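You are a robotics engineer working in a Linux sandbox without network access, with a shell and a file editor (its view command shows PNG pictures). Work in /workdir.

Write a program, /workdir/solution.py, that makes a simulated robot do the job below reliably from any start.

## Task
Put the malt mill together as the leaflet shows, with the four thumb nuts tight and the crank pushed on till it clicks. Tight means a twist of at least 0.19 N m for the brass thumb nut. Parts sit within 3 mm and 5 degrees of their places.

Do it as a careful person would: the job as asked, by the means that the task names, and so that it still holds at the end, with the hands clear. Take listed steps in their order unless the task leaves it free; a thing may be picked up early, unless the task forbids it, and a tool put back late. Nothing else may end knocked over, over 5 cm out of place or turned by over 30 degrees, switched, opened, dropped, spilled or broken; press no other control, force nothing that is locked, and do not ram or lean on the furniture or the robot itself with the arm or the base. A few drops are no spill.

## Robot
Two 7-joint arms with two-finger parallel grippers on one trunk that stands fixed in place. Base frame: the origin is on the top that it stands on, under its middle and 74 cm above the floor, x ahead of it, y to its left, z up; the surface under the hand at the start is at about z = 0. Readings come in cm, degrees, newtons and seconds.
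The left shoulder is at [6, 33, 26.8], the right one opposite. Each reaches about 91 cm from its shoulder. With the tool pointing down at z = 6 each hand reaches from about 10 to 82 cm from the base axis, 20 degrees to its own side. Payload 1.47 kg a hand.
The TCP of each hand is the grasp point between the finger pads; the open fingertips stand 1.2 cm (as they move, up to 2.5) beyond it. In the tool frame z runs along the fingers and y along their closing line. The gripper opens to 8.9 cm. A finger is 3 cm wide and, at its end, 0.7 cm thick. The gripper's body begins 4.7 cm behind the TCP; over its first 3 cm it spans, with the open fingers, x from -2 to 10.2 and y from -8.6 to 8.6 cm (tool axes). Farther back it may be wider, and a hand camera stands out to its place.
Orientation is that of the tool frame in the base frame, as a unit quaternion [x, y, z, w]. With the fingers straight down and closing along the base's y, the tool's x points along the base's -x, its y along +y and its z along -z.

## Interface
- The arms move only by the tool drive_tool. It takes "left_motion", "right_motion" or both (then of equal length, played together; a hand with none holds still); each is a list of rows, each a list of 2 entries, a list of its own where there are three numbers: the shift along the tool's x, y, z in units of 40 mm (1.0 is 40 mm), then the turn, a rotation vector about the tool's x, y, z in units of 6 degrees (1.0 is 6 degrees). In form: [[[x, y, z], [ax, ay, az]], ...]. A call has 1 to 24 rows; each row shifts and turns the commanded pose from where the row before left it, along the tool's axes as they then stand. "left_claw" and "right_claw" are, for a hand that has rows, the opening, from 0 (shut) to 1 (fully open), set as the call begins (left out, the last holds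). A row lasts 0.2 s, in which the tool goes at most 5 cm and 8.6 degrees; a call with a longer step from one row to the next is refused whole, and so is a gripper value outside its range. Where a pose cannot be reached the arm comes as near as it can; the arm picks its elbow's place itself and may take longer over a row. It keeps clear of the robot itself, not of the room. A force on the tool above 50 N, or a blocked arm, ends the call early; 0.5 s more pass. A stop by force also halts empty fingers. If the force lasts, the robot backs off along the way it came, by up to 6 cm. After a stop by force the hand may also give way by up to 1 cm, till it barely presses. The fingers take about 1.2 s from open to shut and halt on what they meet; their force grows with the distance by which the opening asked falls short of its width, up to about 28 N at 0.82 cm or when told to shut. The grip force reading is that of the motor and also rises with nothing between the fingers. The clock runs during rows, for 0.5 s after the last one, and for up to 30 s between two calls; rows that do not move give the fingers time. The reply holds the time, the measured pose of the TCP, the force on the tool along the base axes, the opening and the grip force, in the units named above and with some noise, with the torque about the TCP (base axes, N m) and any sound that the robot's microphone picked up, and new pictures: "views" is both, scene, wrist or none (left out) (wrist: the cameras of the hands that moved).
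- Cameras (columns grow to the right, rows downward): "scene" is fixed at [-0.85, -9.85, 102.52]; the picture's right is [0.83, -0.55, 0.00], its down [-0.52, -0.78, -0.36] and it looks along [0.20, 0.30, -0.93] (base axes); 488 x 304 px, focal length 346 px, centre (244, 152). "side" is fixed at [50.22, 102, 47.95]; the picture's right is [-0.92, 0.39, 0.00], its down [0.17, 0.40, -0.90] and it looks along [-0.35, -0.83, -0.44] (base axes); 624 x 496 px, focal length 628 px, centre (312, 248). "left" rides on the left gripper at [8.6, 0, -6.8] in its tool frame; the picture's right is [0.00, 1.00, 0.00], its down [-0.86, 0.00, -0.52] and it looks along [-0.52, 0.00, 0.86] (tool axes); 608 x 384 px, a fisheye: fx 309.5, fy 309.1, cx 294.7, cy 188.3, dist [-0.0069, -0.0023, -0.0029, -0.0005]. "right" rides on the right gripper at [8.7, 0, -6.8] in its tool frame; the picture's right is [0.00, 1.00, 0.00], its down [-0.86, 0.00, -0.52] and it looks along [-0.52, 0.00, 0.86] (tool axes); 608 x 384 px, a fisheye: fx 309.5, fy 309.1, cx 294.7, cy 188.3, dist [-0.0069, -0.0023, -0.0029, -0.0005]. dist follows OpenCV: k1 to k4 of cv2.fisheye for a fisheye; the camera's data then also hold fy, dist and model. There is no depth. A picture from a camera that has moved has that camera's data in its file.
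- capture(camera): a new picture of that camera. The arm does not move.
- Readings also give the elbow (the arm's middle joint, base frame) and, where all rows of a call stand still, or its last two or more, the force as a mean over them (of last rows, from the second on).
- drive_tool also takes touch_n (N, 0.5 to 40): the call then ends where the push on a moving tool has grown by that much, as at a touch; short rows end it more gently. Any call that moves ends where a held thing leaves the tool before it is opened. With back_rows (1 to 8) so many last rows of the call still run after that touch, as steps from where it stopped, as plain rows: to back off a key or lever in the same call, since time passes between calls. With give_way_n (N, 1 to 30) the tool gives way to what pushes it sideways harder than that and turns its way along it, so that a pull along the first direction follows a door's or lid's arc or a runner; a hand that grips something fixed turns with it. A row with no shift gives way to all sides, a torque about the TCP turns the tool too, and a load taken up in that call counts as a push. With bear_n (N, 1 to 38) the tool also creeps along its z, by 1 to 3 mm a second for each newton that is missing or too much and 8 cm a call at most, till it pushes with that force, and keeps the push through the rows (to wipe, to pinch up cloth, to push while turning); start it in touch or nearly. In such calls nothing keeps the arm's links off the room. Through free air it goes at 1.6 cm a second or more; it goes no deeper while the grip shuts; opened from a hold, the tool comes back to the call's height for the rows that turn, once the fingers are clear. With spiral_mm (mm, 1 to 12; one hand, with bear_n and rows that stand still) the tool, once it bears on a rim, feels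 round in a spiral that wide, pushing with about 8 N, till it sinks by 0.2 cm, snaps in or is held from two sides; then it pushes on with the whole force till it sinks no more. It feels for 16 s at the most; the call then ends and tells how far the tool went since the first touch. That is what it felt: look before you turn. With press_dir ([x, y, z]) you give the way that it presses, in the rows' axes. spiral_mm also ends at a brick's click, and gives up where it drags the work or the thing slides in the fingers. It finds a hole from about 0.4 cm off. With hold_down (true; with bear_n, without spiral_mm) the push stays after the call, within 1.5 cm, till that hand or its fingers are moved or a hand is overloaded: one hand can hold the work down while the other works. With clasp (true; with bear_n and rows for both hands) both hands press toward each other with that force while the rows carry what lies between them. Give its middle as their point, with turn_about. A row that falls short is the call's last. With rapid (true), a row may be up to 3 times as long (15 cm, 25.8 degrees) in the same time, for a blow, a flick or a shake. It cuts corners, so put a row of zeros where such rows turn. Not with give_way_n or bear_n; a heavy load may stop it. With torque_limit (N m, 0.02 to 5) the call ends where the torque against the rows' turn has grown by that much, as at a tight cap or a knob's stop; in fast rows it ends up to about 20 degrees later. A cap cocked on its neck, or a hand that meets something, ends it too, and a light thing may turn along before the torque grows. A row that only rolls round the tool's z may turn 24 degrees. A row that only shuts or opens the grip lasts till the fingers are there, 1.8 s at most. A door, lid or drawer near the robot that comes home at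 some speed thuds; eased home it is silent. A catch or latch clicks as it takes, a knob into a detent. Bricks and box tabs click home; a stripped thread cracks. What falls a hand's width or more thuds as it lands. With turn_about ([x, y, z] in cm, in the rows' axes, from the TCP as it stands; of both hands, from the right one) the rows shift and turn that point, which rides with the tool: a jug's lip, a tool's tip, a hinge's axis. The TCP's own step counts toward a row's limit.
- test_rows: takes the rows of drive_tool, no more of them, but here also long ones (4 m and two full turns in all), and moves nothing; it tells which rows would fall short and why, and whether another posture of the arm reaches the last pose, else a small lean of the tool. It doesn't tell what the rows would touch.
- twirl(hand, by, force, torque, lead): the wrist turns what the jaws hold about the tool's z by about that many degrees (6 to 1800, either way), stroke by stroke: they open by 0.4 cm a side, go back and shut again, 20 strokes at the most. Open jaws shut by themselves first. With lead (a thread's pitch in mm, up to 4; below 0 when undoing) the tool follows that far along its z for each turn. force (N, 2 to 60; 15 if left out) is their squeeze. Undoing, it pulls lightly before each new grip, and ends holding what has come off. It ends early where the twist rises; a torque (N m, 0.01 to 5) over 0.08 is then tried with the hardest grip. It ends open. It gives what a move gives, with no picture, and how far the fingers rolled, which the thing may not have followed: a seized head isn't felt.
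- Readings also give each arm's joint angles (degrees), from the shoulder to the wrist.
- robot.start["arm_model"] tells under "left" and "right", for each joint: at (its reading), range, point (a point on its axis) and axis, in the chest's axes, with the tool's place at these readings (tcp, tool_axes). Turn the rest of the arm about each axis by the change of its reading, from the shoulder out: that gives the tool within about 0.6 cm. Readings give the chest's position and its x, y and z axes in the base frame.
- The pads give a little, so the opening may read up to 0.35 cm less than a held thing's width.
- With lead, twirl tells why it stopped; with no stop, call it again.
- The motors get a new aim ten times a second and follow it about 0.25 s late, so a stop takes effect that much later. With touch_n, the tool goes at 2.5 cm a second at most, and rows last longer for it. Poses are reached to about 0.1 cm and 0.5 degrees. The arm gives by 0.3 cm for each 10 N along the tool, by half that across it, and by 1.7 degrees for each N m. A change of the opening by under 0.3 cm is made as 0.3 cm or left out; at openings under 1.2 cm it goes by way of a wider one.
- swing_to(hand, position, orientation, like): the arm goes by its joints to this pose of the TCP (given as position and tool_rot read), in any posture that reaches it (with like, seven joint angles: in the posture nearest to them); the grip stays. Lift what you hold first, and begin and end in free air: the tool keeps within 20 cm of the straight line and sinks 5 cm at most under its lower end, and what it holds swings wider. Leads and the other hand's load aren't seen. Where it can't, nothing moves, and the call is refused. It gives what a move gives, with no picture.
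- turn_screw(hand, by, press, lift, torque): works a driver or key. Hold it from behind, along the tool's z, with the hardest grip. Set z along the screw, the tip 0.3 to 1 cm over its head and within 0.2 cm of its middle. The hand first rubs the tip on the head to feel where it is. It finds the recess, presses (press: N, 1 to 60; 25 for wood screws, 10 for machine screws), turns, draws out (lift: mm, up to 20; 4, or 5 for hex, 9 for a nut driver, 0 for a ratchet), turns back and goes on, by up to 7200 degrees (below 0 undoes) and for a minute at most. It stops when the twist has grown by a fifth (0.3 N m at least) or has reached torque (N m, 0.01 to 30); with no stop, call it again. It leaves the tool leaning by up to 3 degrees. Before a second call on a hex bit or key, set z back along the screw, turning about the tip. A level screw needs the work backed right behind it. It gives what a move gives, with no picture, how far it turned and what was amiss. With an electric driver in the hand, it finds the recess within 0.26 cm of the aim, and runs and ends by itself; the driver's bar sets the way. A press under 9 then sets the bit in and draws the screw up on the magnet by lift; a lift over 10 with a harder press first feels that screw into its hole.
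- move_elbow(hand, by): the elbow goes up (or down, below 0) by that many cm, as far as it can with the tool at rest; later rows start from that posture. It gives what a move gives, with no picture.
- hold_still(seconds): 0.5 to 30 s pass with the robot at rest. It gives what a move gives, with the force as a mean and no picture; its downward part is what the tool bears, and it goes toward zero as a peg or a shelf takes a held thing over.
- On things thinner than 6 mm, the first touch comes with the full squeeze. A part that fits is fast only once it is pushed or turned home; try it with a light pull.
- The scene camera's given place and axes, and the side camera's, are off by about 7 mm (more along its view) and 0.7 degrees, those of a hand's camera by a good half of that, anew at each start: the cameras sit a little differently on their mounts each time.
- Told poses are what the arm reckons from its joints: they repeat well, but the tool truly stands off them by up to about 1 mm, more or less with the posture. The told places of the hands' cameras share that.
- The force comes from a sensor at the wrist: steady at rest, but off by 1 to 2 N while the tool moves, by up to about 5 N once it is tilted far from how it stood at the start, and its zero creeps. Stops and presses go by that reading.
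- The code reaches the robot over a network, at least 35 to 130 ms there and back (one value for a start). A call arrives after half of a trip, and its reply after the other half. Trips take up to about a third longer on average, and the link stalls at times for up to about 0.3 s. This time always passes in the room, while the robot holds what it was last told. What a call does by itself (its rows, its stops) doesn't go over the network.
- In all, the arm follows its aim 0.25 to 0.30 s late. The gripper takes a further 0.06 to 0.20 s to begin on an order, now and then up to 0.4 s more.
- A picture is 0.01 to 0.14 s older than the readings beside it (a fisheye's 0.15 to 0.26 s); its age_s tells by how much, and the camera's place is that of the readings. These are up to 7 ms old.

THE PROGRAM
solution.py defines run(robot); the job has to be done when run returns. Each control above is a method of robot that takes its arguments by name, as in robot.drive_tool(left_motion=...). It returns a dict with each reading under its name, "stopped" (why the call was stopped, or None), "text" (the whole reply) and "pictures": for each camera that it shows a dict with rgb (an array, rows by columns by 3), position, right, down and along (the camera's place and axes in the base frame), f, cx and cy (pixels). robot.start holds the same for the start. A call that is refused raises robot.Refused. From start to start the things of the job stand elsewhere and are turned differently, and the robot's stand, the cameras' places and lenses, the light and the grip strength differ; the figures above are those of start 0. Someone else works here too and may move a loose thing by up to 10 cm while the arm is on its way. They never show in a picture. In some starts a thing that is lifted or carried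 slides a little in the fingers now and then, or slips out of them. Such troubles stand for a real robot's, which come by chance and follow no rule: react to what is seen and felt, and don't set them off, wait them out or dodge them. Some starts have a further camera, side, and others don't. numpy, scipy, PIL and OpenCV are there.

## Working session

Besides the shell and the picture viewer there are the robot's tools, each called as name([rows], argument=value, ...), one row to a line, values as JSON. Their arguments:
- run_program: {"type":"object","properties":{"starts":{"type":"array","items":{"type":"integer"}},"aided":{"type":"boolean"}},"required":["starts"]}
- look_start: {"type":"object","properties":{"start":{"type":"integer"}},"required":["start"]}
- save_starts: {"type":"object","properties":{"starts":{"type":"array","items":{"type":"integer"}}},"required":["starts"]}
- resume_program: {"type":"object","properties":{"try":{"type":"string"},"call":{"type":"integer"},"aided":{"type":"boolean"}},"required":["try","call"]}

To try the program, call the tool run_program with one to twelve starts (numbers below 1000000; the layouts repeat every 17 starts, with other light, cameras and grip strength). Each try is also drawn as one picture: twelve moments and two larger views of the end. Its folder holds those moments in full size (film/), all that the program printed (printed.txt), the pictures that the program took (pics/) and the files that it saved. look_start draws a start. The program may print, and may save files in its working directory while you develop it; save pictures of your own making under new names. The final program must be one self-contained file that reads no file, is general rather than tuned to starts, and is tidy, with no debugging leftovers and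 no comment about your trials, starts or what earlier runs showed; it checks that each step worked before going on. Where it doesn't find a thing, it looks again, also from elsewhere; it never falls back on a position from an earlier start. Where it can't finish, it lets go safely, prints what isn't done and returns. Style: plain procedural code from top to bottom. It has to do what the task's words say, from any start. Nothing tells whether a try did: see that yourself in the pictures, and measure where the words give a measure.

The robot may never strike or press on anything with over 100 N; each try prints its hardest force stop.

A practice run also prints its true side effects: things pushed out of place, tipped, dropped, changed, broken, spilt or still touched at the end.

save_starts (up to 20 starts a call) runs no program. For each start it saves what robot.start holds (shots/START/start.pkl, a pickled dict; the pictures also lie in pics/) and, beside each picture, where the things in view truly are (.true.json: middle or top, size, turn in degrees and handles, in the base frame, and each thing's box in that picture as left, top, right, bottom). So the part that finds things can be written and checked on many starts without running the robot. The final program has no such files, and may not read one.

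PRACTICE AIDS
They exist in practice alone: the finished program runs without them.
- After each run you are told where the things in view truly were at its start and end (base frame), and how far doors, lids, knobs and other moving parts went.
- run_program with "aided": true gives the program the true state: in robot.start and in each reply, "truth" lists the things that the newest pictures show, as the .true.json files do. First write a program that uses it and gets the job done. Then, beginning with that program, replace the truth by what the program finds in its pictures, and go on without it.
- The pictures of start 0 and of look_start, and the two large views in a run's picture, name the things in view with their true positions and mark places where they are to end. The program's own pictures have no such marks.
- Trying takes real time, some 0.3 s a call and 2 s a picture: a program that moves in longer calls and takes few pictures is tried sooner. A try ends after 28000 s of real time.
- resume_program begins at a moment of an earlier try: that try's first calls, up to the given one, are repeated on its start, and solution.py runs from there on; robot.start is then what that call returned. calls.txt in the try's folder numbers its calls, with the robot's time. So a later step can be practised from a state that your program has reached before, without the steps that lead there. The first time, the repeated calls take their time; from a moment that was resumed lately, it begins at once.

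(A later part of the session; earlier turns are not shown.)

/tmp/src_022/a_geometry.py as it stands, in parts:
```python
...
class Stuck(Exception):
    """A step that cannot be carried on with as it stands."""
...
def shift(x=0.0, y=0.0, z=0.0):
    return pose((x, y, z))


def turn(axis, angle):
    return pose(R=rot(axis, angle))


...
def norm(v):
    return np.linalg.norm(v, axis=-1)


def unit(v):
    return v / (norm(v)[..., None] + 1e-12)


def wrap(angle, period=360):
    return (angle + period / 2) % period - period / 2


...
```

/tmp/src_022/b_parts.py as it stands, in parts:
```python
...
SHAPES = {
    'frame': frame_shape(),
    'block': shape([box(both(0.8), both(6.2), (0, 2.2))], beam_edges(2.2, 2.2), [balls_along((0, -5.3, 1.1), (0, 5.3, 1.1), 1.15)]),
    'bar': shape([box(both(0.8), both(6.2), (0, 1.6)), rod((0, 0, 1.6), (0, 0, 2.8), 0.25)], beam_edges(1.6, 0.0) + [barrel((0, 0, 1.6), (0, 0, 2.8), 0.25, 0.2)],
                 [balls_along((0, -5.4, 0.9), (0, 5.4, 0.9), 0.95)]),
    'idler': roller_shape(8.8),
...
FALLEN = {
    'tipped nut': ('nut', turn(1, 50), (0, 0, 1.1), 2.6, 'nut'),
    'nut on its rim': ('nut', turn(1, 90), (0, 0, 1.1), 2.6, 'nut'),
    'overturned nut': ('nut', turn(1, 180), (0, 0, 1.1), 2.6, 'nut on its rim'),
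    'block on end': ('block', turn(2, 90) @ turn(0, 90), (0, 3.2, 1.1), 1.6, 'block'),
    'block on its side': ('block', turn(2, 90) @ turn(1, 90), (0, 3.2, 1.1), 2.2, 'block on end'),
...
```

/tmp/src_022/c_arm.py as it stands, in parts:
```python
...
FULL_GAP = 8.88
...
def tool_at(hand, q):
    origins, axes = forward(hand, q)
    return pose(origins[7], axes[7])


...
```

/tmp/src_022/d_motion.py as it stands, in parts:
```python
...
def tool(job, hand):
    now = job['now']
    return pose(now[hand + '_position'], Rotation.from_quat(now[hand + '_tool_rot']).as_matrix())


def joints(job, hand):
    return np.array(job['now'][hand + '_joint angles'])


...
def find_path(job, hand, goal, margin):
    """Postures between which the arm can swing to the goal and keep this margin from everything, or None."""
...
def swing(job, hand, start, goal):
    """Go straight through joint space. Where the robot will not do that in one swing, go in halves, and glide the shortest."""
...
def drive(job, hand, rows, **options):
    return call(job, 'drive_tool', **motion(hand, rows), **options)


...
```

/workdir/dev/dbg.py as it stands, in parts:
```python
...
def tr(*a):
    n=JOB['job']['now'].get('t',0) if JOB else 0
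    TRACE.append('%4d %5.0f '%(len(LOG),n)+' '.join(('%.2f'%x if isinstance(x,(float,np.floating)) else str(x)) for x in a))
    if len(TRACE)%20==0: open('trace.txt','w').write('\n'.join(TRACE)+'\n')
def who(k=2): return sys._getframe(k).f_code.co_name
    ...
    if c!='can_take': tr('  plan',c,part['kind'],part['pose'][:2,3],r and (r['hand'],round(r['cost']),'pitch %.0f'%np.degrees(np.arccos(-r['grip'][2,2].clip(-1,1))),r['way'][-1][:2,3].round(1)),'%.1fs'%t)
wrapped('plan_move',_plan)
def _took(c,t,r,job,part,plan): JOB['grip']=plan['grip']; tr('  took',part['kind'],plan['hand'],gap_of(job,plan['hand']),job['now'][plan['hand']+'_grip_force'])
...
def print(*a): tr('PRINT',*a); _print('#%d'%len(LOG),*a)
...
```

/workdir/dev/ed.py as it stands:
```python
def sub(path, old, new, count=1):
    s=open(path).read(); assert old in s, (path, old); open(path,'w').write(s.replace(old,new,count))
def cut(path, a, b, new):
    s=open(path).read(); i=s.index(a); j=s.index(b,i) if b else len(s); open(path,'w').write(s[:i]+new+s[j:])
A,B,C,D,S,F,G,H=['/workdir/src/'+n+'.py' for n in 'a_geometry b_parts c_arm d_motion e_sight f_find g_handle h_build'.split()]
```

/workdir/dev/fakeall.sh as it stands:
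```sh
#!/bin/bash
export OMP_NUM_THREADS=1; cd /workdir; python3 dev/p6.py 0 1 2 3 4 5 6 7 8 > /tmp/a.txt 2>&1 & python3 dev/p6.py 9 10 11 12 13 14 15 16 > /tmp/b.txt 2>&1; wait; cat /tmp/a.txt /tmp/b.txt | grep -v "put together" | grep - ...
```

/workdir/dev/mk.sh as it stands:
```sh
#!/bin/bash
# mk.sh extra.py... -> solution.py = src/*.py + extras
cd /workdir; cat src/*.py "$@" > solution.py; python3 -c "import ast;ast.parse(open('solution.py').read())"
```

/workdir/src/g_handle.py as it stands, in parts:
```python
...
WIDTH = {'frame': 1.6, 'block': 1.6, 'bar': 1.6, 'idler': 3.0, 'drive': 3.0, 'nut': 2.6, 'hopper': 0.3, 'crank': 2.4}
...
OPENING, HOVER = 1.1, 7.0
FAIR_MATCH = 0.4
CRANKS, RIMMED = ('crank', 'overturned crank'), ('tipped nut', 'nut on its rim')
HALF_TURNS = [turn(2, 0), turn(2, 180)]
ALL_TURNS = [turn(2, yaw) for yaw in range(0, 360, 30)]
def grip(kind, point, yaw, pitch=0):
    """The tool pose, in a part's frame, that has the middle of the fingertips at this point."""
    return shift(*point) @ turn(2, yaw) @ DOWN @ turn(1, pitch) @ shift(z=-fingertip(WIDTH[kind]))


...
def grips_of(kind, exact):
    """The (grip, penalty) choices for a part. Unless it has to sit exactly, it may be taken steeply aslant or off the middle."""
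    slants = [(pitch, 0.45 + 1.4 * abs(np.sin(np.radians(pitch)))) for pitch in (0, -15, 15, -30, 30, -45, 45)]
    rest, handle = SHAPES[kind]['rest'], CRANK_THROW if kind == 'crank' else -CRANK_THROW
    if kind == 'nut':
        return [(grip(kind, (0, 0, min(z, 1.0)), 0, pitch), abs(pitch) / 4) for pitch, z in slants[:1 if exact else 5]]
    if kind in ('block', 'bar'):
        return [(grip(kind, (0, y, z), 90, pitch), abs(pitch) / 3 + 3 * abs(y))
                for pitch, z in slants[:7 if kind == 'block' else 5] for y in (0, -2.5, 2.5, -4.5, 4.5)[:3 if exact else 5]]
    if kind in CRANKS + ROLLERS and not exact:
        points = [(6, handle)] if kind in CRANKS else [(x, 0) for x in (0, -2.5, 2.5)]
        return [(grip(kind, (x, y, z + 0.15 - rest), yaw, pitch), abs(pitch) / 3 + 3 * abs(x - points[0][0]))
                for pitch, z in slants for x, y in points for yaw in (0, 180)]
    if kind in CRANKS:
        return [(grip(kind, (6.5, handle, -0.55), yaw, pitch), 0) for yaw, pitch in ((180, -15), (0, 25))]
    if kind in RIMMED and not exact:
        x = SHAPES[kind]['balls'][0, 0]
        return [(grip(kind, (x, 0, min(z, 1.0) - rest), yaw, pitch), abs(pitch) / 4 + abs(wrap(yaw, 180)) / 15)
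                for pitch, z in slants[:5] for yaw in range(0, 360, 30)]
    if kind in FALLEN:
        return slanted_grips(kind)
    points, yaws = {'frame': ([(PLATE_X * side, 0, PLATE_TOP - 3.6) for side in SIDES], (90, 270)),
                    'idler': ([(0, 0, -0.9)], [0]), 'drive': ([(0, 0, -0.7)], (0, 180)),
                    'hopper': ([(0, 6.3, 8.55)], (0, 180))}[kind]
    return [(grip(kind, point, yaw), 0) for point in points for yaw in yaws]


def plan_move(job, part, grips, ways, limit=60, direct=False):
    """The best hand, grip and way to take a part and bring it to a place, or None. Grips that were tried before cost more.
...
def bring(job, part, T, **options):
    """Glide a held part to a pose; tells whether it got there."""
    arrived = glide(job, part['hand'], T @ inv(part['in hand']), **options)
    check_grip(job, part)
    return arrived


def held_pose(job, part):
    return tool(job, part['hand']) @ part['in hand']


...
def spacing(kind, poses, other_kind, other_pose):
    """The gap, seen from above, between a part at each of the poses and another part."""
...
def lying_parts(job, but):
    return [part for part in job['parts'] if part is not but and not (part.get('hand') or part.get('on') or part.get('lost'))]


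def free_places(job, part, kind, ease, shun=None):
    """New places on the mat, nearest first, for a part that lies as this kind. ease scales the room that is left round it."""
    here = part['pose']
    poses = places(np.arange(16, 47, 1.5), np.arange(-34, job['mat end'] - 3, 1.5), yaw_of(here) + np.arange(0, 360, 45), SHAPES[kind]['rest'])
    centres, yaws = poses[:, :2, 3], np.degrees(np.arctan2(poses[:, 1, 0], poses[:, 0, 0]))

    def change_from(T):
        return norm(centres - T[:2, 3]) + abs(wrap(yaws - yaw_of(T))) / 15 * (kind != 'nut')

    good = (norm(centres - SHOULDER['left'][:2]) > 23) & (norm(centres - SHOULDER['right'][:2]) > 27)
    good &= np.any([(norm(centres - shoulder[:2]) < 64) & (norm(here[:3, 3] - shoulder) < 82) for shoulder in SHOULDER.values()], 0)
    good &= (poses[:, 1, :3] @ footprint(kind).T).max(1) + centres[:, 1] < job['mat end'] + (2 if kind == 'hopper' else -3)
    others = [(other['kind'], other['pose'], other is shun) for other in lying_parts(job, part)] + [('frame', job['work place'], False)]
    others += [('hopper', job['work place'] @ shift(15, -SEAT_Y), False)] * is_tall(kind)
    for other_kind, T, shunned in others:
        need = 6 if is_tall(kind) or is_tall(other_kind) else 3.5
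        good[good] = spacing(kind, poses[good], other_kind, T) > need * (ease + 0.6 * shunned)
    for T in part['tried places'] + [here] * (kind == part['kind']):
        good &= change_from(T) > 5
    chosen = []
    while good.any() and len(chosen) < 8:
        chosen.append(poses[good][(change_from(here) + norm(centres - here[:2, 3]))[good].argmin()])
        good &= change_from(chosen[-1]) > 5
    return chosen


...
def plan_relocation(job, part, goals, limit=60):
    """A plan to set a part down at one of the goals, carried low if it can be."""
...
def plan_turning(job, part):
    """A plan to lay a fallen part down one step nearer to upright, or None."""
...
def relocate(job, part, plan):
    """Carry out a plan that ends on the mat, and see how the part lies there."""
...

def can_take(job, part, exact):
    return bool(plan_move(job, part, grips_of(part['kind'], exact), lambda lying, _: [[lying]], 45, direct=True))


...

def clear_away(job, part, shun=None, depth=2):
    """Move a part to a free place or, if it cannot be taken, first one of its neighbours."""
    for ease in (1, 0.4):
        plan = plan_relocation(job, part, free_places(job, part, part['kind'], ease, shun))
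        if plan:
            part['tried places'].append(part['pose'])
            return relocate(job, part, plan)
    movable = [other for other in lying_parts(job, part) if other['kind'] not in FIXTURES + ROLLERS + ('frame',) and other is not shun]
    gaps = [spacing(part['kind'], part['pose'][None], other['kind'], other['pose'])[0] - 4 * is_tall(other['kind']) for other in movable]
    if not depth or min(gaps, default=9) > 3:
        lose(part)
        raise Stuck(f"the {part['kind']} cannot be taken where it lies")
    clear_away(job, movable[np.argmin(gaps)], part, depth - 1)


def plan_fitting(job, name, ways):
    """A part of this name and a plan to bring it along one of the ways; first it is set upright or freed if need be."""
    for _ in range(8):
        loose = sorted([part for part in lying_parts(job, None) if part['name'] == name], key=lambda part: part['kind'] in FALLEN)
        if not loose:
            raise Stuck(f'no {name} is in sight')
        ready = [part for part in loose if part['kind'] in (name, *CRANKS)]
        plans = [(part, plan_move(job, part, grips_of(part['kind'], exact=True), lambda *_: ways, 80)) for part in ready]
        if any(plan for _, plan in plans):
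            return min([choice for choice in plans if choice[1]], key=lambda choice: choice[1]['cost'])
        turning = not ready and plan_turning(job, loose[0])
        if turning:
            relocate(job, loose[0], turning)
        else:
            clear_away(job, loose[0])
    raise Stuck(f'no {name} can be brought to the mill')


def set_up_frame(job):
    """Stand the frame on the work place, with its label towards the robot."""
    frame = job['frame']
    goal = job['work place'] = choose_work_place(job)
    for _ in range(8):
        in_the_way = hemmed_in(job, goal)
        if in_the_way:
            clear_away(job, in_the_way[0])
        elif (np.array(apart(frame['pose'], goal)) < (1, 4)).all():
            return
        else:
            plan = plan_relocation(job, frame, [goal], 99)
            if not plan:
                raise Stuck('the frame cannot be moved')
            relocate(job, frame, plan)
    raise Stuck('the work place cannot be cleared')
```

```bash
cd /workdir && cat > /tmp/e.py <<'E'
exec(open('/workdir/dev/ed.py').read())
cut(G,"    if kind == 'nut':\n        return [(grip(kind, (0, 0, min","    if kind in ('block', 'bar'):",'''    if kind == 'nut' and exact:
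        return [(grip(kind, (0, 0, 0.45), 0), 0)]
    if kind in ('nut', 'overturned nut', *RIMMED) and not exact:
        middle = shift(SHAPES[kind]['balls'][0, 0], 0, -rest)
        return [(middle @ turn(2, yaw) @ grip(kind, (x, 0, min(z, 1.0)), 0, pitch), abs(pitch) / 4 + abs(wrap(yaw, 180)) / 15 + 8 * abs(x))
                for pitch, z in slants[:5] for yaw in (range(0, 360, 30) if kind in RIMMED else [0]) for x in (0, -1, 1)]
''')
cut(G,"    if kind in RIMMED and not exact:","    if kind in FALLEN:\n        return slanted","")
sub(G,'''"""New places on the mat, nearest first, for a part that lies as this kind. ease scales the room that is left round it."""''',
 '''"""New places on the mat, near ones and then handy ones, for a part that lies as this kind. ease scales the room left round it."""''')
sub(G,"""    while good.any() and len(chosen) < 8:
        chosen.append(poses[good][(change_from(here) + norm(centres - here[:2, 3]))[good].argmin()])
        good &= change_from(chosen[-1]) > 5
    return chosen""","""    for cost in [change_from(here) + norm(centres - here[:2, 3])] * 8 + [norm(centres - HANDY_SPOT)] * 6:
        if good.any():
            chosen.append(poses[good][cost[good].argmin()])
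            good &= change_from(chosen[-1]) > 5
    return chosen""")
sub(G,"FAIR_MATCH = 0.4\n","FAIR_MATCH = 0.4\nHANDY_SPOT = (30, -10)\n")
cut(G,"def clear_away(","    movable = [",'''def clear_away(job, part, suits=lambda T: True, shun=None, depth=2):
    """Move a part to a free place, if possible one that suits. If it cannot be taken, move one of its neighbours instead."""
    for ease, choosy in ((1, True), (0.4, True), (1, False)) if can_take(job, part, exact=False, limit=60) else ():
        plan = plan_relocation(job, part, (T for T in free_places(job, part, part['kind'], ease, shun) if not choosy or suits(T)))
        if plan:
            part['tried places'].append(part['pose'])
            return relocate(job, part, plan)
''')
sub(G,"clear_away(job, movable[np.argmin(gaps)], part, depth - 1)","clear_away(job, movable[np.argmin(gaps)], shun=part, depth=depth - 1)")
sub(G,"""def can_take(job, part, exact):
    return bool(plan_move(job, part, grips_of(part['kind'], exact), lambda lying, _: [[lying]], 45, direct=True))""",
"""def can_take(job, part, exact, limit=45):
    return bool(plan_move(job, part, grips_of(part['kind'], exact), lambda lying, _: [[lying]], limit, direct=True))""")
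cut(G,"def plan_fitting(","def set_up_frame(",'''def plan_fitting(job, name, ways):
    """A part of this name and a plan to bring it along one of the ways; first it is set upright or freed if need be."""
    def is_ready(part):
        return part['kind'] in (name, *CRANKS)

    def plan_from(part, T):
        here, part['pose'] = part['pose'], T
        plan = plan_move(job, part, grips_of(part['kind'], exact=True), lambda *_: ways, 80) if is_ready(part) else plan_turning(job, part)
        part['pose'] = here
        return plan

    for _ in range(6):
        loose = [part for part in lying_parts(job, None) if part['name'] == name]
        if not loose:
            raise Stuck(f'no {name} is in sight')
        plans = [(part, plan_from(part, part['pose'])) for part in list(filter(is_ready, loose)) or loose]
        part, plan = min(plans, key=lambda choice: choice[1]['cost'] if choice[1] else np.inf)
        if not plan:
            clear_away(job, part, lambda T: plan_from(part, T))
        elif is_ready(part):
            return part, plan
        else:
            relocate(job, part, plan)
    raise Stuck(f'no {name} can be brought to the mill')


''')
E
python3 /tmp/e.py; sed -n '/^def clear_away/,/^def plan_fitting/p' src/g_handle.py
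export OMP_NUM_THREADS=1 OPENBLAS_NUM_THREADS=1; (timeout 560 python3 dev/p7.py 1 10 'tipped nut' 'nut on its rim' 'overturned nut' > /tmp/a0 2>&1 & timeout 560 python3 dev/p7.py 2 6 idler drive 'overturned crank' crank  > /tmp/a1 2>&1; wait); cat /tmp/a0 /tmp/a1 | cut -c1-200 | sed 's/overturned/ov./g; s/on its rim/rim/g' | awk '/FAIL/ || /takes [5-9]/ || /takes [0-9][0-9]/'; cat /tmp/a0 /tmp/a1 | wc -l
```

```text
def clear_away(job, part, suits=lambda T: True, shun=None, depth=2):
    """Move a part to a free place, if possible one that suits. If it cannot be taken, move one of its neighbours instead."""
    for ease, choosy in ((1, True), (0.4, True), (1, False)) if can_take(job, part, exact=False, limit=60) else ():
        plan = plan_relocation(job, part, (T for T in free_places(job, part, part['kind'], ease, shun) if not choosy or suits(T)))
        if plan:
            part['tried places'].append(part['pose'])
            return relocate(job, part, plan)
    movable = [other for other in lying_parts(job, part) if other['kind'] not in FIXTURES + ROLLERS + ('frame',) and other is not shun]
    gaps = [spacing(part['kind'], part['pose'][None], other['kind'], other['pose'])[0] - 4 * is_tall(other['kind']) for other in movable]
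    if not depth or min(gaps, default=9) > 3:
        lose(part)
        raise Stuck(f"the {part['kind']} cannot be taken where it lies")
    clear_away(job, movable[np.argmin(gaps)], shun=part, depth=depth - 1)


def plan_fitting(job, name, ways):
tipped nut         0 L 8 [41. 27.]   10 gap  2.1 FAIL takes 0 fake 0 ['tipped nut', 'tipped nut', 'tipped nut', 'tipped nut', 'tipped nut'] ['the nut cannot be taken where it lies'] 9s
ov. nut     8 L 0 [39.  9.] -113 gap  0.1 ok   takes 5 fake 0 ['nut rim', 'nut'] [] 24s
ov. crank   0 L15 [18. 29.]  -72 gap  1.9 FAIL takes 0 fake 0 ['ov. crank', 'ov. crank', 'ov. crank', 'ov. crank', 'ov. crank'] ['the crank cannot be taken wh
54
```

```bash
cd /workdir && cp /tmp/a.txt /tmp/a_old.txt; cp /tmp/b.txt /tmp/b_old.txt; cat /tmp/a_old.txt /tmp/b_old.txt | grep layout | awk '{printf "%s:%s ", $2, $8}'; echo; timeout 570 dev/fakeall.sh
```

```text
0:14 1:15 2:16 3:15 4:14 5:16 6:15 7:15 8:17 9:13 10:14 11:16 12:14 13:14 14:14 15:18 16:15 
```

```bash
cd /workdir; pgrep -af p6.py; cat /tmp/a.txt /tmp/b.txt | grep -v "put together" | grep -v "^  File" | cut -c1-130 | sed 's/^#[0-9]* //' | uniq -c
```

```text
      1 layout 0 sim 596 real 36 takes 14 fake 0 frame [29. 15.] -60
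      1 layout 1 sim 587 real 45 takes 15 fake 0 frame [30. 19.] -84
      1 Mishap: no free way for the left arm
      1 layout 2 sim 637 real 84 takes 16 fake 1 frame [28. 19.] -42
      1 layout 3 sim 624 real 102 takes 15 fake 0 frame [27. 15.] -60
      1 layout 4 sim 586 real 54 takes 14 fake 0 frame [29. 15.] -60
      1 layout 5 sim 650 real 86 takes 16 fake 0 frame [28. 16.] -60
      1 layout 6 sim 614 real 104 takes 15 fake 0 frame [28. 14.] -60
      1 layout 7 sim 611 real 52 takes 15 fake 0 frame [34. 23.] -66
      1 layout 9 sim 575 real 32 takes 13 fake 0 frame [29. 15.] -60
      1 layout 10 sim 584 real 45 takes 14 fake 0 frame [28. 13.] -66
      1 layout 11 sim 658 real 82 takes 16 fake 0 frame [28. 17.] -48
      1 layout 12 sim 588 real 37 takes 14 fake 0 frame [29. 16.] -60
      1 layout 13 sim 612 real 42 takes 15 fake 0 frame [30. 15.] -60
      1 layout 14 sim 568 real 39 takes 14 fake 0 frame [31. 19.] -78
      1 layout 15 sim 720 real 43 takes 18 fake 0 frame [27. 14.] -78
      1 layout 16 sim 607 real 56 takes 15 fake 0 frame [32. 22.] -78
```

```bash
cd /workdir && export OMP_NUM_THREADS=1; timeout 400 python3 dev/p6.py 8 2>&1 | tail -5; grep -v "match\|search\|roll\|inserted" fake/8/trace.txt | head -50 | cut -c1-170; echo; grep -B8 -A8 "no free way" fake/2/trace.txt | cut -c1-170
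```

```text
#347 The mill is put together.
layout 8 sim 648 real 36 takes 17 fake 6 frame [32. 21.] -78
   0     0 STEP survey 
   0     0   mount [0. 0. 0. 0. 0. 0.] [0. 0. 0. 0. 0. 0.] mat end 67
   0     0 STEP set_up_frame 
   0     0   work place [32. 21.] -78 9.8s
   0     0   plan plan_relocation nut [28.8 12.5] ('right', 6, 'pitch 0', array([28. , -8.5])) 0.8s
   7    13   took nut right 2.60 0
  23    30   plan plan_relocation frame [26.6 27.1] ('right', 18, 'pitch 0', array([32., 21.])) 0.5s
  30    42   took frame right 1.60 0
  46    61 STEP mount_part block
  46    61   plan plan_from block [ 6.7 40.8] None 0.1s
  46    61   plan plan_from block [ 7.3 20.5] ('right', 32, 'pitch 15', array([30.8, 26.9])) 0.4s
  54    74   took block right 1.60 0
  54    74   FAKE arm room 0.43 ['drive', 'glide', 'g', 'bring', 'lift_and_carry']
  62    89 STEP mount_part block
  62    89   plan plan_from block [ 6.7 40.8] None 0.1s
  62    89   plan plan_from block [26.5 44. ] ('left', 20, 'pitch 30', array([33.2, 15.1])) 0.5s
  62    89   plan plan_relocation block [ 6.7 40.8] ('left', 42, 'pitch 30', array([26.5, 44. ])) 0.4s
  69   102   took block left 1.60 0
  69   102   FAKE arm room 0.21 ['drive', 'glide', 'g', 'bring', 'relocate']
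  69   102   FAKE arm room 0.32 ['drive', 'glide', 'g', 'bring', 'relocate']
  70   103   FAKE arm room 0.32 ['drive', 'glide', 'g', 'bring', 'relocate']
  70   103   FAKE arm room 0.27 ['drive', 'glide', 'g', 'bring', 'relocate']
  71   104   FAKE arm room 0.45 ['drive', 'glide', 'g', 'bring', 'relocate']
  85   118   plan plan_from block [26.5 44. ] ('left', 17, 'pitch 30', array([33.2, 15.1])) 0.4s
  91   127   took block left 1.60 0
 100   143 STEP mount_part idler
 100   143   plan plan_from idler [21.7  3.7] ('left', 9, 'pitch 0', array([33.6, 21.3])) 0.2s
 107   153   took idler left 3.00 0
 115   166 STEP mount_part drive
 115   166   plan plan_from drive [14.7  3.6] ('right', 17, 'pitch 0', array([30.4, 20.7])) 0.1s
 124   181   took drive right 3.00 0
 132   195 STEP mount_part bar
 132   195   plan plan_from bar [36.4 45.1] ('left', 20, 'pitch 0', array([30.8, 26.9])) 0.4s
 132   195   plan plan_from bar [10.2 49. ] ('left', 36, 'pitch 30', array([30.8, 26.9])) 0.3s
 141   210   took bar left 1.60 0
 149   223 STEP press_bar (-6.0, 0)
 152   229   pressed z 0.00
 153   230 STEP mount_part bar
 153   230   plan plan_from bar [10.2 49. ] ('left', 29, 'pitch 30', array([33.2, 15.1])) 0.3s
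 160   240   took bar left 1.60 0
 168   253 STEP press_bar (6.0, 0)
 171   259   pressed z 0.00
 172   260 STEP mount_part nut
 172   260   plan plan_from nut [-1.8  7.4] None 0.0s
 172   260   plan plan_from nut [43.1  0.8] ('right', 20, 'pitch 0', array([26.1, 25.9])) 0.4s
 172   260   plan plan_from nut [32.6  7.3] None 0.0s
 172   260   plan plan_from nut [28.  -8.5] ('right', 18, 'pitch 0', array([26.1, 25.9])) 0.5s
 180   274   took nut right 2.60 0
 188   287 STEP mount_part nut
 188   287   plan plan_from nut [-1.8  7.4] None 0.0s

 333   612   path right 3.00 3 1.3s
 337   626   HELD [-0.43 -7.33  6.  ] [ 0.39  0.17 -0.91] right room [4.09]
 338   629   hold right [0 0 0] [-0.43 -7.33  6.  ] 1.8s
 339   630   text: heard: snap
 340   630   text: heard: snap
 345   637   path left 3.00 None 1.5s
 345   637   path left 1.80 None 2.3s
 345   637   path left 0.80 None 5.9s
 345   637 PRINT Mishap: no free way for the left arm
 345   637 PRINT The mill is put together.
```

```bash
cd /workdir && cat > dev/e3.py <<'E'

# dev only: let each part go once during its first carry, to practise the recovery
DROP_KINDS=['block','idler','drive','bar','nut','hopper','crank']; DROP_SHARE=1.0
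_lift_and_carry=lift_and_carry
def lift_and_carry(job,part,posture):
    rng=JOB.setdefault('rng',np.random.default_rng(int(abs(job['robot'].start['left_position'][0]*1000)+job['now']['t']*10)))
    if who()!='insert' or part.get('dropped') or part['name'] not in DROP_KINDS: return _lift_and_carry(job,part,posture)
    part['dropped']=True; hand=part['hand']
    if rng.random()>DROP_SHARE: return _lift_and_carry(job,part,posture)
    bring(job, part, tool(job, hand) @ shift(z=-HOVER) @ part['in hand'])
    q0=joints(job,hand); path=find_path(job,hand,posture,3.0) or find_path(job,hand,posture,1.8) or [q0]
    qs=np.concatenate([np.linspace(a,b,8)[1:] for a,b in zip([q0]+path,path)])
    ok=[k for k,q in enumerate(qs) if spacing(part['kind'],(tool_at(hand,q)@part['in hand'])[None],'frame',job['frame']['pose'])[0]>3]
    k=rng.choice(ok) if ok and rng.random()>0.25 else None
    d=np.zeros(3)
    if k is not None:
        for j in list(range(6,k,7))+[k]: swing(job,hand,joints(job,hand),qs[j])
        d=unit(tool_at(hand,qs[min(k+1,len(qs)-1)])[:3,3]-tool_at(hand,qs[k])[:3,3])*0.6
    T=tool(job,hand); tr('DROP',part['kind'],held_pose(job,part)[:3,3])
    drive(job,hand,[np.r_[d@T[:3,:3],0,0,0]]*3,**{hand+'_claw':min(1,(WIDTH[part['kind']]+(0.4 if part['name']!='hopper' else 2))/FULL_GAP)})
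    drive(job,hand,[np.zeros(6)]*3)
    raise Stuck('forced drop')
def tighten(job,spot): pass
_persist2=persist
def persist(job,step,*a):
    r=_persist2(job,step,*a)
    if not r: print('FAILED STEP',step.__name__,a[:1])
    return r or step not in (survey,set_up_frame)
_mounted=mounted
def mounted(job,kind,spot):
    try: return _mounted(job,kind,spot)
    except StopIteration: raise Stuck('not mounted')
E
sed -i "s/wrapped('plan_move',_plan)/wrapped('plan_move',_plan)/" dev/dbg.py; dev/mk.sh dev/dbg.py dev/e3.py
```

```text
(no output)
```

run_program(starts=[170,171,174,179])

```text
start 170: the program ran to its end; ended at 12277 s after 5229 calls; force stops 1, the hardest at 77 N; side effects: mill idler was dropped, not set down; mill nut2 was dropped, not set down; mill nut1 was dropped, not set down; mill hopper was dropped, not set down; picture: runs/023_start170/film.png
truly, at the start (base frame, cm): mill frame middle [33.3, 16.6, 7.3], turned 94.0 degrees; bronze bearing block middle [20.6, 33.4, 1.1], turned -56.0 degrees; black bearing bar middle [36.3, 33.8, 1.4], turned 90.0 degrees; bronze bearing block middle [17.9, 45.5, 1.1], turned 85.0 degrees; black bearing bar middle [36.1, 38.5, 1.4], turned -100.0 degrees; long drive roller middle [21.9, -10.5, 2.2], turned 169.0 degrees; short idler roller middle [29.0, -10.7, 2.2], turned 169.0 degrees; grain hopper middle [40.4, 54.5, 5.0], turned 32.0 degrees; brass thumb nut middle [5.9, -7.8, 0.9], turned 116.0 degrees; brass thumb nut middle [10.0, 16.8, 0.9], turned -28.0 degrees; brass thumb nut middle [5.8, 10.8, 0.9], turned -66.0 degrees; brass thumb nut middle [17.0, 7.4, 0.9], turned 160.0 degrees; red handled crank middle [41.3, -3.8, 1.2], turned -25.0 degrees; red banded airlock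 middle [42.2, 68.5, 5.5], turned 90.0 degrees; white airlock bell middle [34.7, 68.5, 2.1], turned 90.0 degrees; mill leaflet middle [59.1, 22.0, 13.3], turned -90.0 degrees
truly, at the end (base frame, cm): mill frame middle [27.7, 15.9, 7.3], turned -65.0 degrees; bronze bearing block middle [25.6, 36.4, 0.8], turned -7.0 degrees; black bearing bar middle [25.2, 21.3, 11.0], turned 114.0 degrees; bronze bearing block middle [17.9, 45.5, 1.1], turned 85.0 degrees; black bearing bar middle [30.2, 10.5, 11.0], turned -65.0 degrees; long drive roller middle [22.9, -10.8, 2.8], turned 167.0 degrees; short idler roller middle [29.9, 16.8, 9.3], turned 24.0 degrees; grain hopper middle [2.7, -16.7, 5.0], turned -71.0 degrees; brass thumb nut middle [1.4, 64.4, 0.9], turned 37.0 degrees; brass thumb nut middle [37.2, -16.1, 0.9], turned 114.0 degrees; brass thumb nut middle [31.6, -23.9, 1.2], turned 136.0 degrees; brass thumb nut middle [18.1, 8.1, 1.2], turned 144.0 degrees; red handled crank middle [39.9, -9.1, 1.2], turned -8.0 degrees; mill leaflet middle [59.4, -22.0, 13.3], turned -87.0 degrees; red bung middle [20.7, 75.5, 1.6], turned 90.0 degrees; yellow bung middle [20.5, 68.6, 1.6], turned 80.0 degrees
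k
#1025 Mishap: a bar does not lie on its block
#1116 Mishap: a bar does not lie on its block
#1205 Mishap: a bar does not lie on its block
#1293 Mishap: a bar does not lie on its block
#1379 Mishap: a bar does not lie on its block
#1379 FAILED STEP press_bar ((-6.0, 0),)
#1411 Mishap: a bar does not lie on its block
#1503 Mishap: a bar does not lie on its block
#1585 Mishap: a bar does not lie on its block
#1668 Mishap: a bar does not lie on its block
#1756 Mishap: a bar does not lie on its block
#1846 Mishap: a bar does not lie on its block
#1846 FAILED STEP press_bar ((6.0, 0),)
#1861 Mishap: forced drop
#1961 Mishap: the frame is not where it was
#2052 Mishap: the frame is not where it was
#2136 Mishap: the nut has slipped out of the fingers
#2254 Mishap: forced drop
#2358 Mishap: forced drop
#2358 FAILED STEP mount_part ('nut',)
#2398 Mishap: forced drop
#2521 Mishap: the frame is not where it was
#2605 Mishap: the frame is not where it was
#2700 Mishap: the frame is not where it was
#2788 Mishap: the frame is not where it was
#2872 Mishap: the frame is not where it was
#2872 FAILED STEP mount_part ('nut',)
#2888 Mishap: the frame is not where it was
#2894 Mishap: the left arm was stopped on its way
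#3042 Mishap: the frame is not where it was
#3136 Mishap: the frame is not where it was
#3228 Mishap: the frame is not where it was
#3324 Mishap: the frame is not where it was
#3324 FAILED STEP mount_part ('nut',)
#3438 Mishap: the tipped nut is not where it was
#3652 Mishap: the frame is not where it was
#3747 Mishap: the right arm was stopped on its way
#3843 Mishap: the frame is not where it was
#3936 Mishap: the nut has slipped out of the fingers
#4253 Mishap: the frame is not where it was
#4253 FAILED STEP mount_part ('nut',)
#4257 Mishap: the hopper is not where it was
#4357 Mishap: the hopper on its side is not between the fingers
#4436 Mishap: the hopper on its side is not between the fingers
#4513 Mishap: the hopper on its side is not between the fingers
#4589 Mishap: the hopper on its side is not between the fingers
#4665 Mishap: the hopper on its side is not between the fingers
#4665 FAILED STEP mount_part ('hopper',)
#4677 Mishap: forced drop
#4819 Mishap: the crank has slipped out of the fingers
#4909 Mishap: the frame is not where it was
#5040 Mishap: the crank has slipped out of the fingers
#5129 Mishap: the frame is not where it was
#5220 Mishap: the frame is not where it was
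#5220 FAILED STEP mount_crank ()
#5228 The mill is put together.

start 171: the program did not end by itself; ended at 6539 s after 2863 calls; force stops 0; side effects: mill drive was dropped, not set down; mill nut1 was dropped, not set down; mill idler was dropped, not set down; mill bar0 was dropped, not set down; mill bar1 was dropped, not set down; picture: runs/023_start171/film.png
truly, at the start (base frame, cm): mill frame middle [27.8, 21.1, 7.3], turned 3.0 degrees; bronze bearing block middle [9.2, 12.5, 1.1], turned -33.0 degrees; black bearing bar middle [39.3, 8.0, 1.4], turned 87.0 degrees; bronze bearing block middle [42.6, 28.6, 1.1], turned -8.0 degrees; black bearing bar middle [39.7, 39.9, 1.4], turned -66.0 degrees; long drive roller middle [17.9, -5.7, 2.2], turned -167.0 degrees; short idler roller middle [24.4, -2.9, 2.2], turned -167.0 degrees; grain hopper middle [42.4, 52.2, 5.0], turned -1.0 degrees; brass thumb nut middle [43.7, 16.2, 0.9], turned -84.0 degrees; brass thumb nut middle [23.5, 33.8, 0.9], turned 90.0 degrees; brass thumb nut middle [8.1, 24.7, 0.9], turned 27.0 degrees; brass thumb nut middle [30.3, 35.9, 0.9], turned -126.0 degrees; red handled crank middle [36.0, -10.0, 1.2], turned 9.0 degrees; mill leaflet middle [59.0, 20.8, 13.3], turned -89.0 degrees; red banded airlock middle [42.2, 68.5, 5.5], turned 90.0 degrees; white airlock bell middle [34.7, 68.5, 2.1], turned 90.0 degrees
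truly, at the end (base frame, cm): mill frame middle [30.0, 19.0, 7.3], turned -84.0 degrees; bronze bearing block middle [30.8, 13.1, 9.9], turned 96.0 degrees; black bearing bar middle [29.5, 24.9, 12.4], turned 96.0 degrees; bronze bearing block middle [29.5, 24.9, 9.9], turned -84.0 degrees; black bearing bar middle [30.8, 13.0, 12.4], turned -84.0 degrees; long drive roller middle [20.3, -5.1, 2.8], turned -173.0 degrees; short idler roller middle [31.7, 19.1, 11.0], turned -174.0 degrees; grain hopper middle [23.4, 60.5, 4.4], turned -3.0 degrees; brass thumb nut middle [36.0, 19.3, 3.0], turned 166.0 degrees; brass thumb nut middle [25.9, 12.5, 14.0], turned 169.0 degrees; brass thumb nut middle [35.5, 13.5, 14.0], turned 99.0 degrees; brass thumb nut middle [24.6, 24.4, 14.0], turned -178.0 degrees; red handled crank middle [36.0, -10.0, 1.2], turned 9.0 degrees; white airlock bell middle [34.7, 68.5, 2.1], turned 90.0 degrees; blue banded airlock middle [42.2, 75.5, 5.5], turned 90.0 degrees; red banded airlock middle [42.2, 68.5, 5.5], turned 90.0 degrees
#64 Mishap: forced drop
#107 Mishap: forced drop
#148 Mishap: forced drop
#187 Mishap: forced drop
#251 Mishap: no drive is in sight
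#313 Mishap: no drive is in sight
#373 Mishap: no drive is in sight
#434 Mishap: no drive is in sight
#495 Mishap: no drive is in sight
#495 FAILED STEP mount_part ('drive',)
#509 Mishap: forced drop
#616 Mishap: forced drop
#727 Mishap: the bar cannot be taken where it lies
#938 Mishap: the bar on end is not where it was
#1065 Mishap: forced drop
#1187 Mishap: forced drop
#1380 Mishap: forced drop
#1550 Mishap: forced drop
#2181 Mishap: no nut is in sight
#2303 Mishap: no nut is in sight
#2421 Mishap: no nut is in sight
#2539 Mishap: no nut is in sight
#2646 Mishap: no nut is in sight
#2753 Mishap: no nut is in sight
#2753 FAILED STEP mount_part ('nut',)
#2765 Mishap: forced drop

start 174: the program ran to its end; ended at 10931 s after 4251 calls; force stops 2, the hardest at 50 N; side effects: st bell blue was pushed out of place; mill block0 was dropped, not set down; mill idler was dropped, not set down; mill bar0 was dropped, not set down; mill drive was dropped, not set down; mill nut0 was dropped, not set down; picture: runs/023_start174/film.png
truly, at the start (base frame, cm): mill frame middle [28.5, 20.1, 7.3], turned -93.0 degrees; bronze bearing block middle [6.5, 19.6, 1.1], turned -142.0 degrees; black bearing bar middle [36.9, 36.1, 1.4], turned -46.0 degrees; bronze bearing block middle [20.9, 38.3, 1.1], turned 25.0 degrees; black bearing bar middle [42.5, 10.0, 1.4], turned -31.0 degrees; long drive roller middle [18.2, -10.6, 2.2], turned -170.0 degrees; short idler roller middle [24.9, -8.2, 2.2], turned -170.0 degrees; grain hopper middle [34.3, 55.3, 5.0], turned 155.0 degrees; brass thumb nut middle [15.0, 25.2, 0.9], turned 175.0 degrees; brass thumb nut middle [44.2, 26.5, 0.9], turned -106.0 degrees; brass thumb nut middle [51.8, -3.8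, 0.9], turned 4.0 degrees; brass thumb nut middle [12.6, 5.1, 0.9], turned -86.0 degrees; red handled crank middle [35.3, -9.3, 1.2], turned -2.0 degrees; mill leaflet middle [59.1, 22.0, 13.3], turned -90.0 degrees; red banded airlock middle [42.2, 68.5, 5.5], turned 90.0 degrees; roller cradle middle [21.4, -8.8, 1.1], turned -80.0 degrees
truly, at the end (base frame, cm): mill frame middle [28.4, 15.3, 7.3], turned -63.0 degrees; bronze bearing block middle [25.7, 20.7, 9.9], turned -63.0 degrees; black bearing bar middle [25.8, 20.6, 12.4], turned 117.0 degrees; bronze bearing block middle [31.2, 10.1, 9.9], turned -63.0 degrees; black bearing bar middle [31.2, 10.1, 12.4], turned -63.0 degrees; long drive roller middle [21.2, 1.6, 2.3], turned -167.0 degrees; short idler roller middle [24.9, -8.4, 2.2], turned 9.0 degrees; grain hopper middle [36.6, 60.5, 5.5], turned 146.0 degrees; brass thumb nut middle [26.9, 7.8, 14.0], turned 101.0 degrees; brass thumb nut middle [35.4, 12.2, 14.0], turned -120.0 degrees; brass thumb nut middle [65.1, -3.7, 0.9], turned -70.0 degrees; brass thumb nut middle [21.4, 18.4, 14.0], turned -111.0 degrees; red handled crank middle [36.1, 6.1, 2.1], turned 43.0 degrees; red bung middle [20.7, 75.5, 1.6], turned 90.0 degrees; yellow bung middle [20.7, 68.5, 1.6], turned 90.0 degrees; blue bung middle [20.7, 82.5, 1.6], turned 90.0 degrees
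#65 Mishap: forced drop
#87 Mishap: forced drop
#371 Mishap: forced drop
#438 Mishap: no idler is in sight
#501 Mishap: no idler is in sight
#564 Mishap: no idler is in sight
#628 Mishap: no idler is in sight
#693 Mishap: no idler is in sight
#693 FAILED STEP mount_part ('idler',)
#708 Mishap: forced drop
#780 Mishap: no drive is in sight
#841 Mishap: no drive is in sight
#901 Mishap: no drive is in sight
#960 Mishap: no drive is in sight
#1021 Mishap: no drive is in sight
#1021 FAILED STEP mount_part ('drive',)
#1035 Mishap: forced drop
#1137 Mishap: forced drop
#1677 Mishap: the right arm was stopped on its way
#1782 Mishap: no bar is in sight
#1901 Mishap: no bar is in sight
#2153 Mishap: forced drop
#2266 Mishap: forced drop
#2387 Mishap: forced drop
#2536 Mishap: forced drop
#2669 Mishap: no nut is in sight
#2778 Mishap: no nut is in sight
#2864 Mishap: no nut is in sight
#2969 Mishap: no nut is in sight
#3050 Mishap: no nut is in sight
#3150 Mishap: no nut is in sight
#3150 FAILED STEP mount_part ('nut',)
#3161 Mishap: forced drop
#3275 Mishap: no hopper is in sight
#3372 Mishap: no hopper is in sight
#3479 Mishap: no hopper is in sight
#3579 Mishap: no hopper is in sight
#3682 Mishap: no hopper is in sight
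#3682 FAILED STEP mount_part ('hopper',)
#3697 Mishap: forced drop
#3836 Mishap: the crank has slipped out of the fingers
#3929 Mishap: no crank is in sight
#4037 Mishap: no crank is in sight
#4145 Mishap: no crank is in sight
#4245 Mishap: no crank is in sight
#4245 FAILED STEP mount_crank ()
#4248 The mill is put together.

start 179: the program ran to its end; ended at 7880 s after 3456 calls; force stops 0; side effects: mill nut0 was dropped, not set down; mill drive was dropped, not set down; mill hopper was dropped, not set down; mill nut2 was dropped, not set down; mill nut3 was dropped, not set down; mill nut1 was dropped, not set down; picture: runs/023_start179/film.png
truly, at the start (base frame, cm): mill frame middle [30.4, 18.0, 7.3], turned -96.0 degrees; bronze bearing block middle [11.9, 12.1, 1.1], turned -58.0 degrees; black bearing bar middle [36.8, 35.3, 1.4], turned -67.0 degrees; bronze bearing block middle [21.7, 36.5, 1.1], turned -87.0 degrees; black bearing bar middle [37.2, 47.6, 1.4], turned 178.0 degrees; long drive roller middle [21.4, -10.8, 2.2], turned 179.0 degrees; short idler roller middle [28.4, -9.8, 2.2], turned 179.0 degrees; grain hopper middle [22.2, 51.3, 5.0], turned 17.0 degrees; brass thumb nut middle [13.1, -16.0, 0.9], turned -108.0 degrees; brass thumb nut middle [36.4, -1.5, 0.9], turned -164.0 degrees; brass thumb nut middle [36.3, -14.4, 0.9], turned -81.0 degrees; brass thumb nut middle [43.6, 13.2, 0.9], turned -78.0 degrees; red handled crank middle [48.1, -8.8, 1.2], turned -13.0 degrees; mill leaflet middle [58.8, 23.9, 13.3], turned -88.0 degrees; red banded airlock middle [42.2, 63.5, 5.5], turned 90.0 degrees; roller cradle middle [24.9, -9.7, 1.1], turned -91.0 degrees
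truly, at the end (base frame, cm): mill frame middle [28.8, 15.1, 7.3], turned -60.0 degrees; bronze bearing block middle [25.8, 20.4, 9.9], turned -60.0 degrees; black bearing bar middle [25.8, 20.4, 12.4], turned -60.0 degrees; bronze bearing block middle [31.7, 9.9, 9.9], turned 120.0 degrees; black bearing bar middle [42.9, 49.2, 1.4], turned -174.0 degrees; long drive roller middle [21.3, -9.6, 3.3], turned 11.0 degrees; short idler roller middle [30.0, 16.1, 11.0], turned 29.0 degrees; grain hopper middle [28.9, 15.3, 17.5], turned 120.0 degrees; brass thumb nut middle [30.0, 22.7, 14.0], turned 36.0 degrees; brass thumb nut middle [21.7, 18.0, 14.0], turned -89.0 degrees; brass thumb nut middle [27.6, 7.5, 14.0], turned -86.0 degrees; brass thumb nut middle [36.0, 12.3, 14.0], turned -120.0 degrees; red handled crank middle [46.4, -17.3, 1.2], turned 5.0 degrees; yellow bung middle [20.7, 63.5, 1.6], turned 90.0 degrees; red dust cap middle [28.0, 77.5, 0.6], turned 90.0 degrees; white airlock bell middle [34.7, 70.5, 2.1], turned 90.0 degrees
#65 Mishap: forced drop
#107 Mishap: forced drop
#199 Mishap: forced drop
#243 Mishap: forced drop
#314 Mishap: no drive is in sight
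#381 Mishap: no drive is in sight
#449 Mishap: no drive is in sight
#513 Mishap: no drive is in sight
#580 Mishap: no drive is in sight
#580 FAILED STEP mount_part ('drive',)
#591 Mishap: forced drop
#701 Mishap: the bar is not where it was
#804 Mishap: forced drop
#926 Mishap: the bar cannot be taken where it lies
#1013 Mishap: the bar cannot be taken where it lies
#1091 Mishap: the bar cannot be taken where it lies
#1166 Mishap: the bar cannot be taken where it lies
#1257 Mishap: the bar cannot be taken where it lies
#1351 Mishap: the bar cannot be taken where it lies
#1351 FAILED STEP mount_part ('bar',)
#1351 Mishap: not mounted
#1444 Mishap: not mounted
#1512 Mishap: not mounted
#1581 Mishap: not mounted
#1648 Mishap: not mounted
#1714 Mishap: not mounted
#1714 FAILED STEP press_bar ((6.0, 0),)
#1728 Mishap: forced drop
#1817 Mishap: forced drop
#1932 Mishap: forced drop
#2053 Mishap: forced drop
#2530 Mishap: forced drop
#2602 Mishap: the hopper on its side is not between the fingers
#2780 Mishap: forced drop
#2919 Mishap: the crank has not clicked home
#3062 Mishap: the crank has not clicked home
#3150 Mishap: the crank is not where it was
#3296 Mishap: the crank has not clicked home
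#3442 Mishap: the crank has not clicked home
#3442 FAILED STEP mount_crank ()
#3456 The mill is put together.
```

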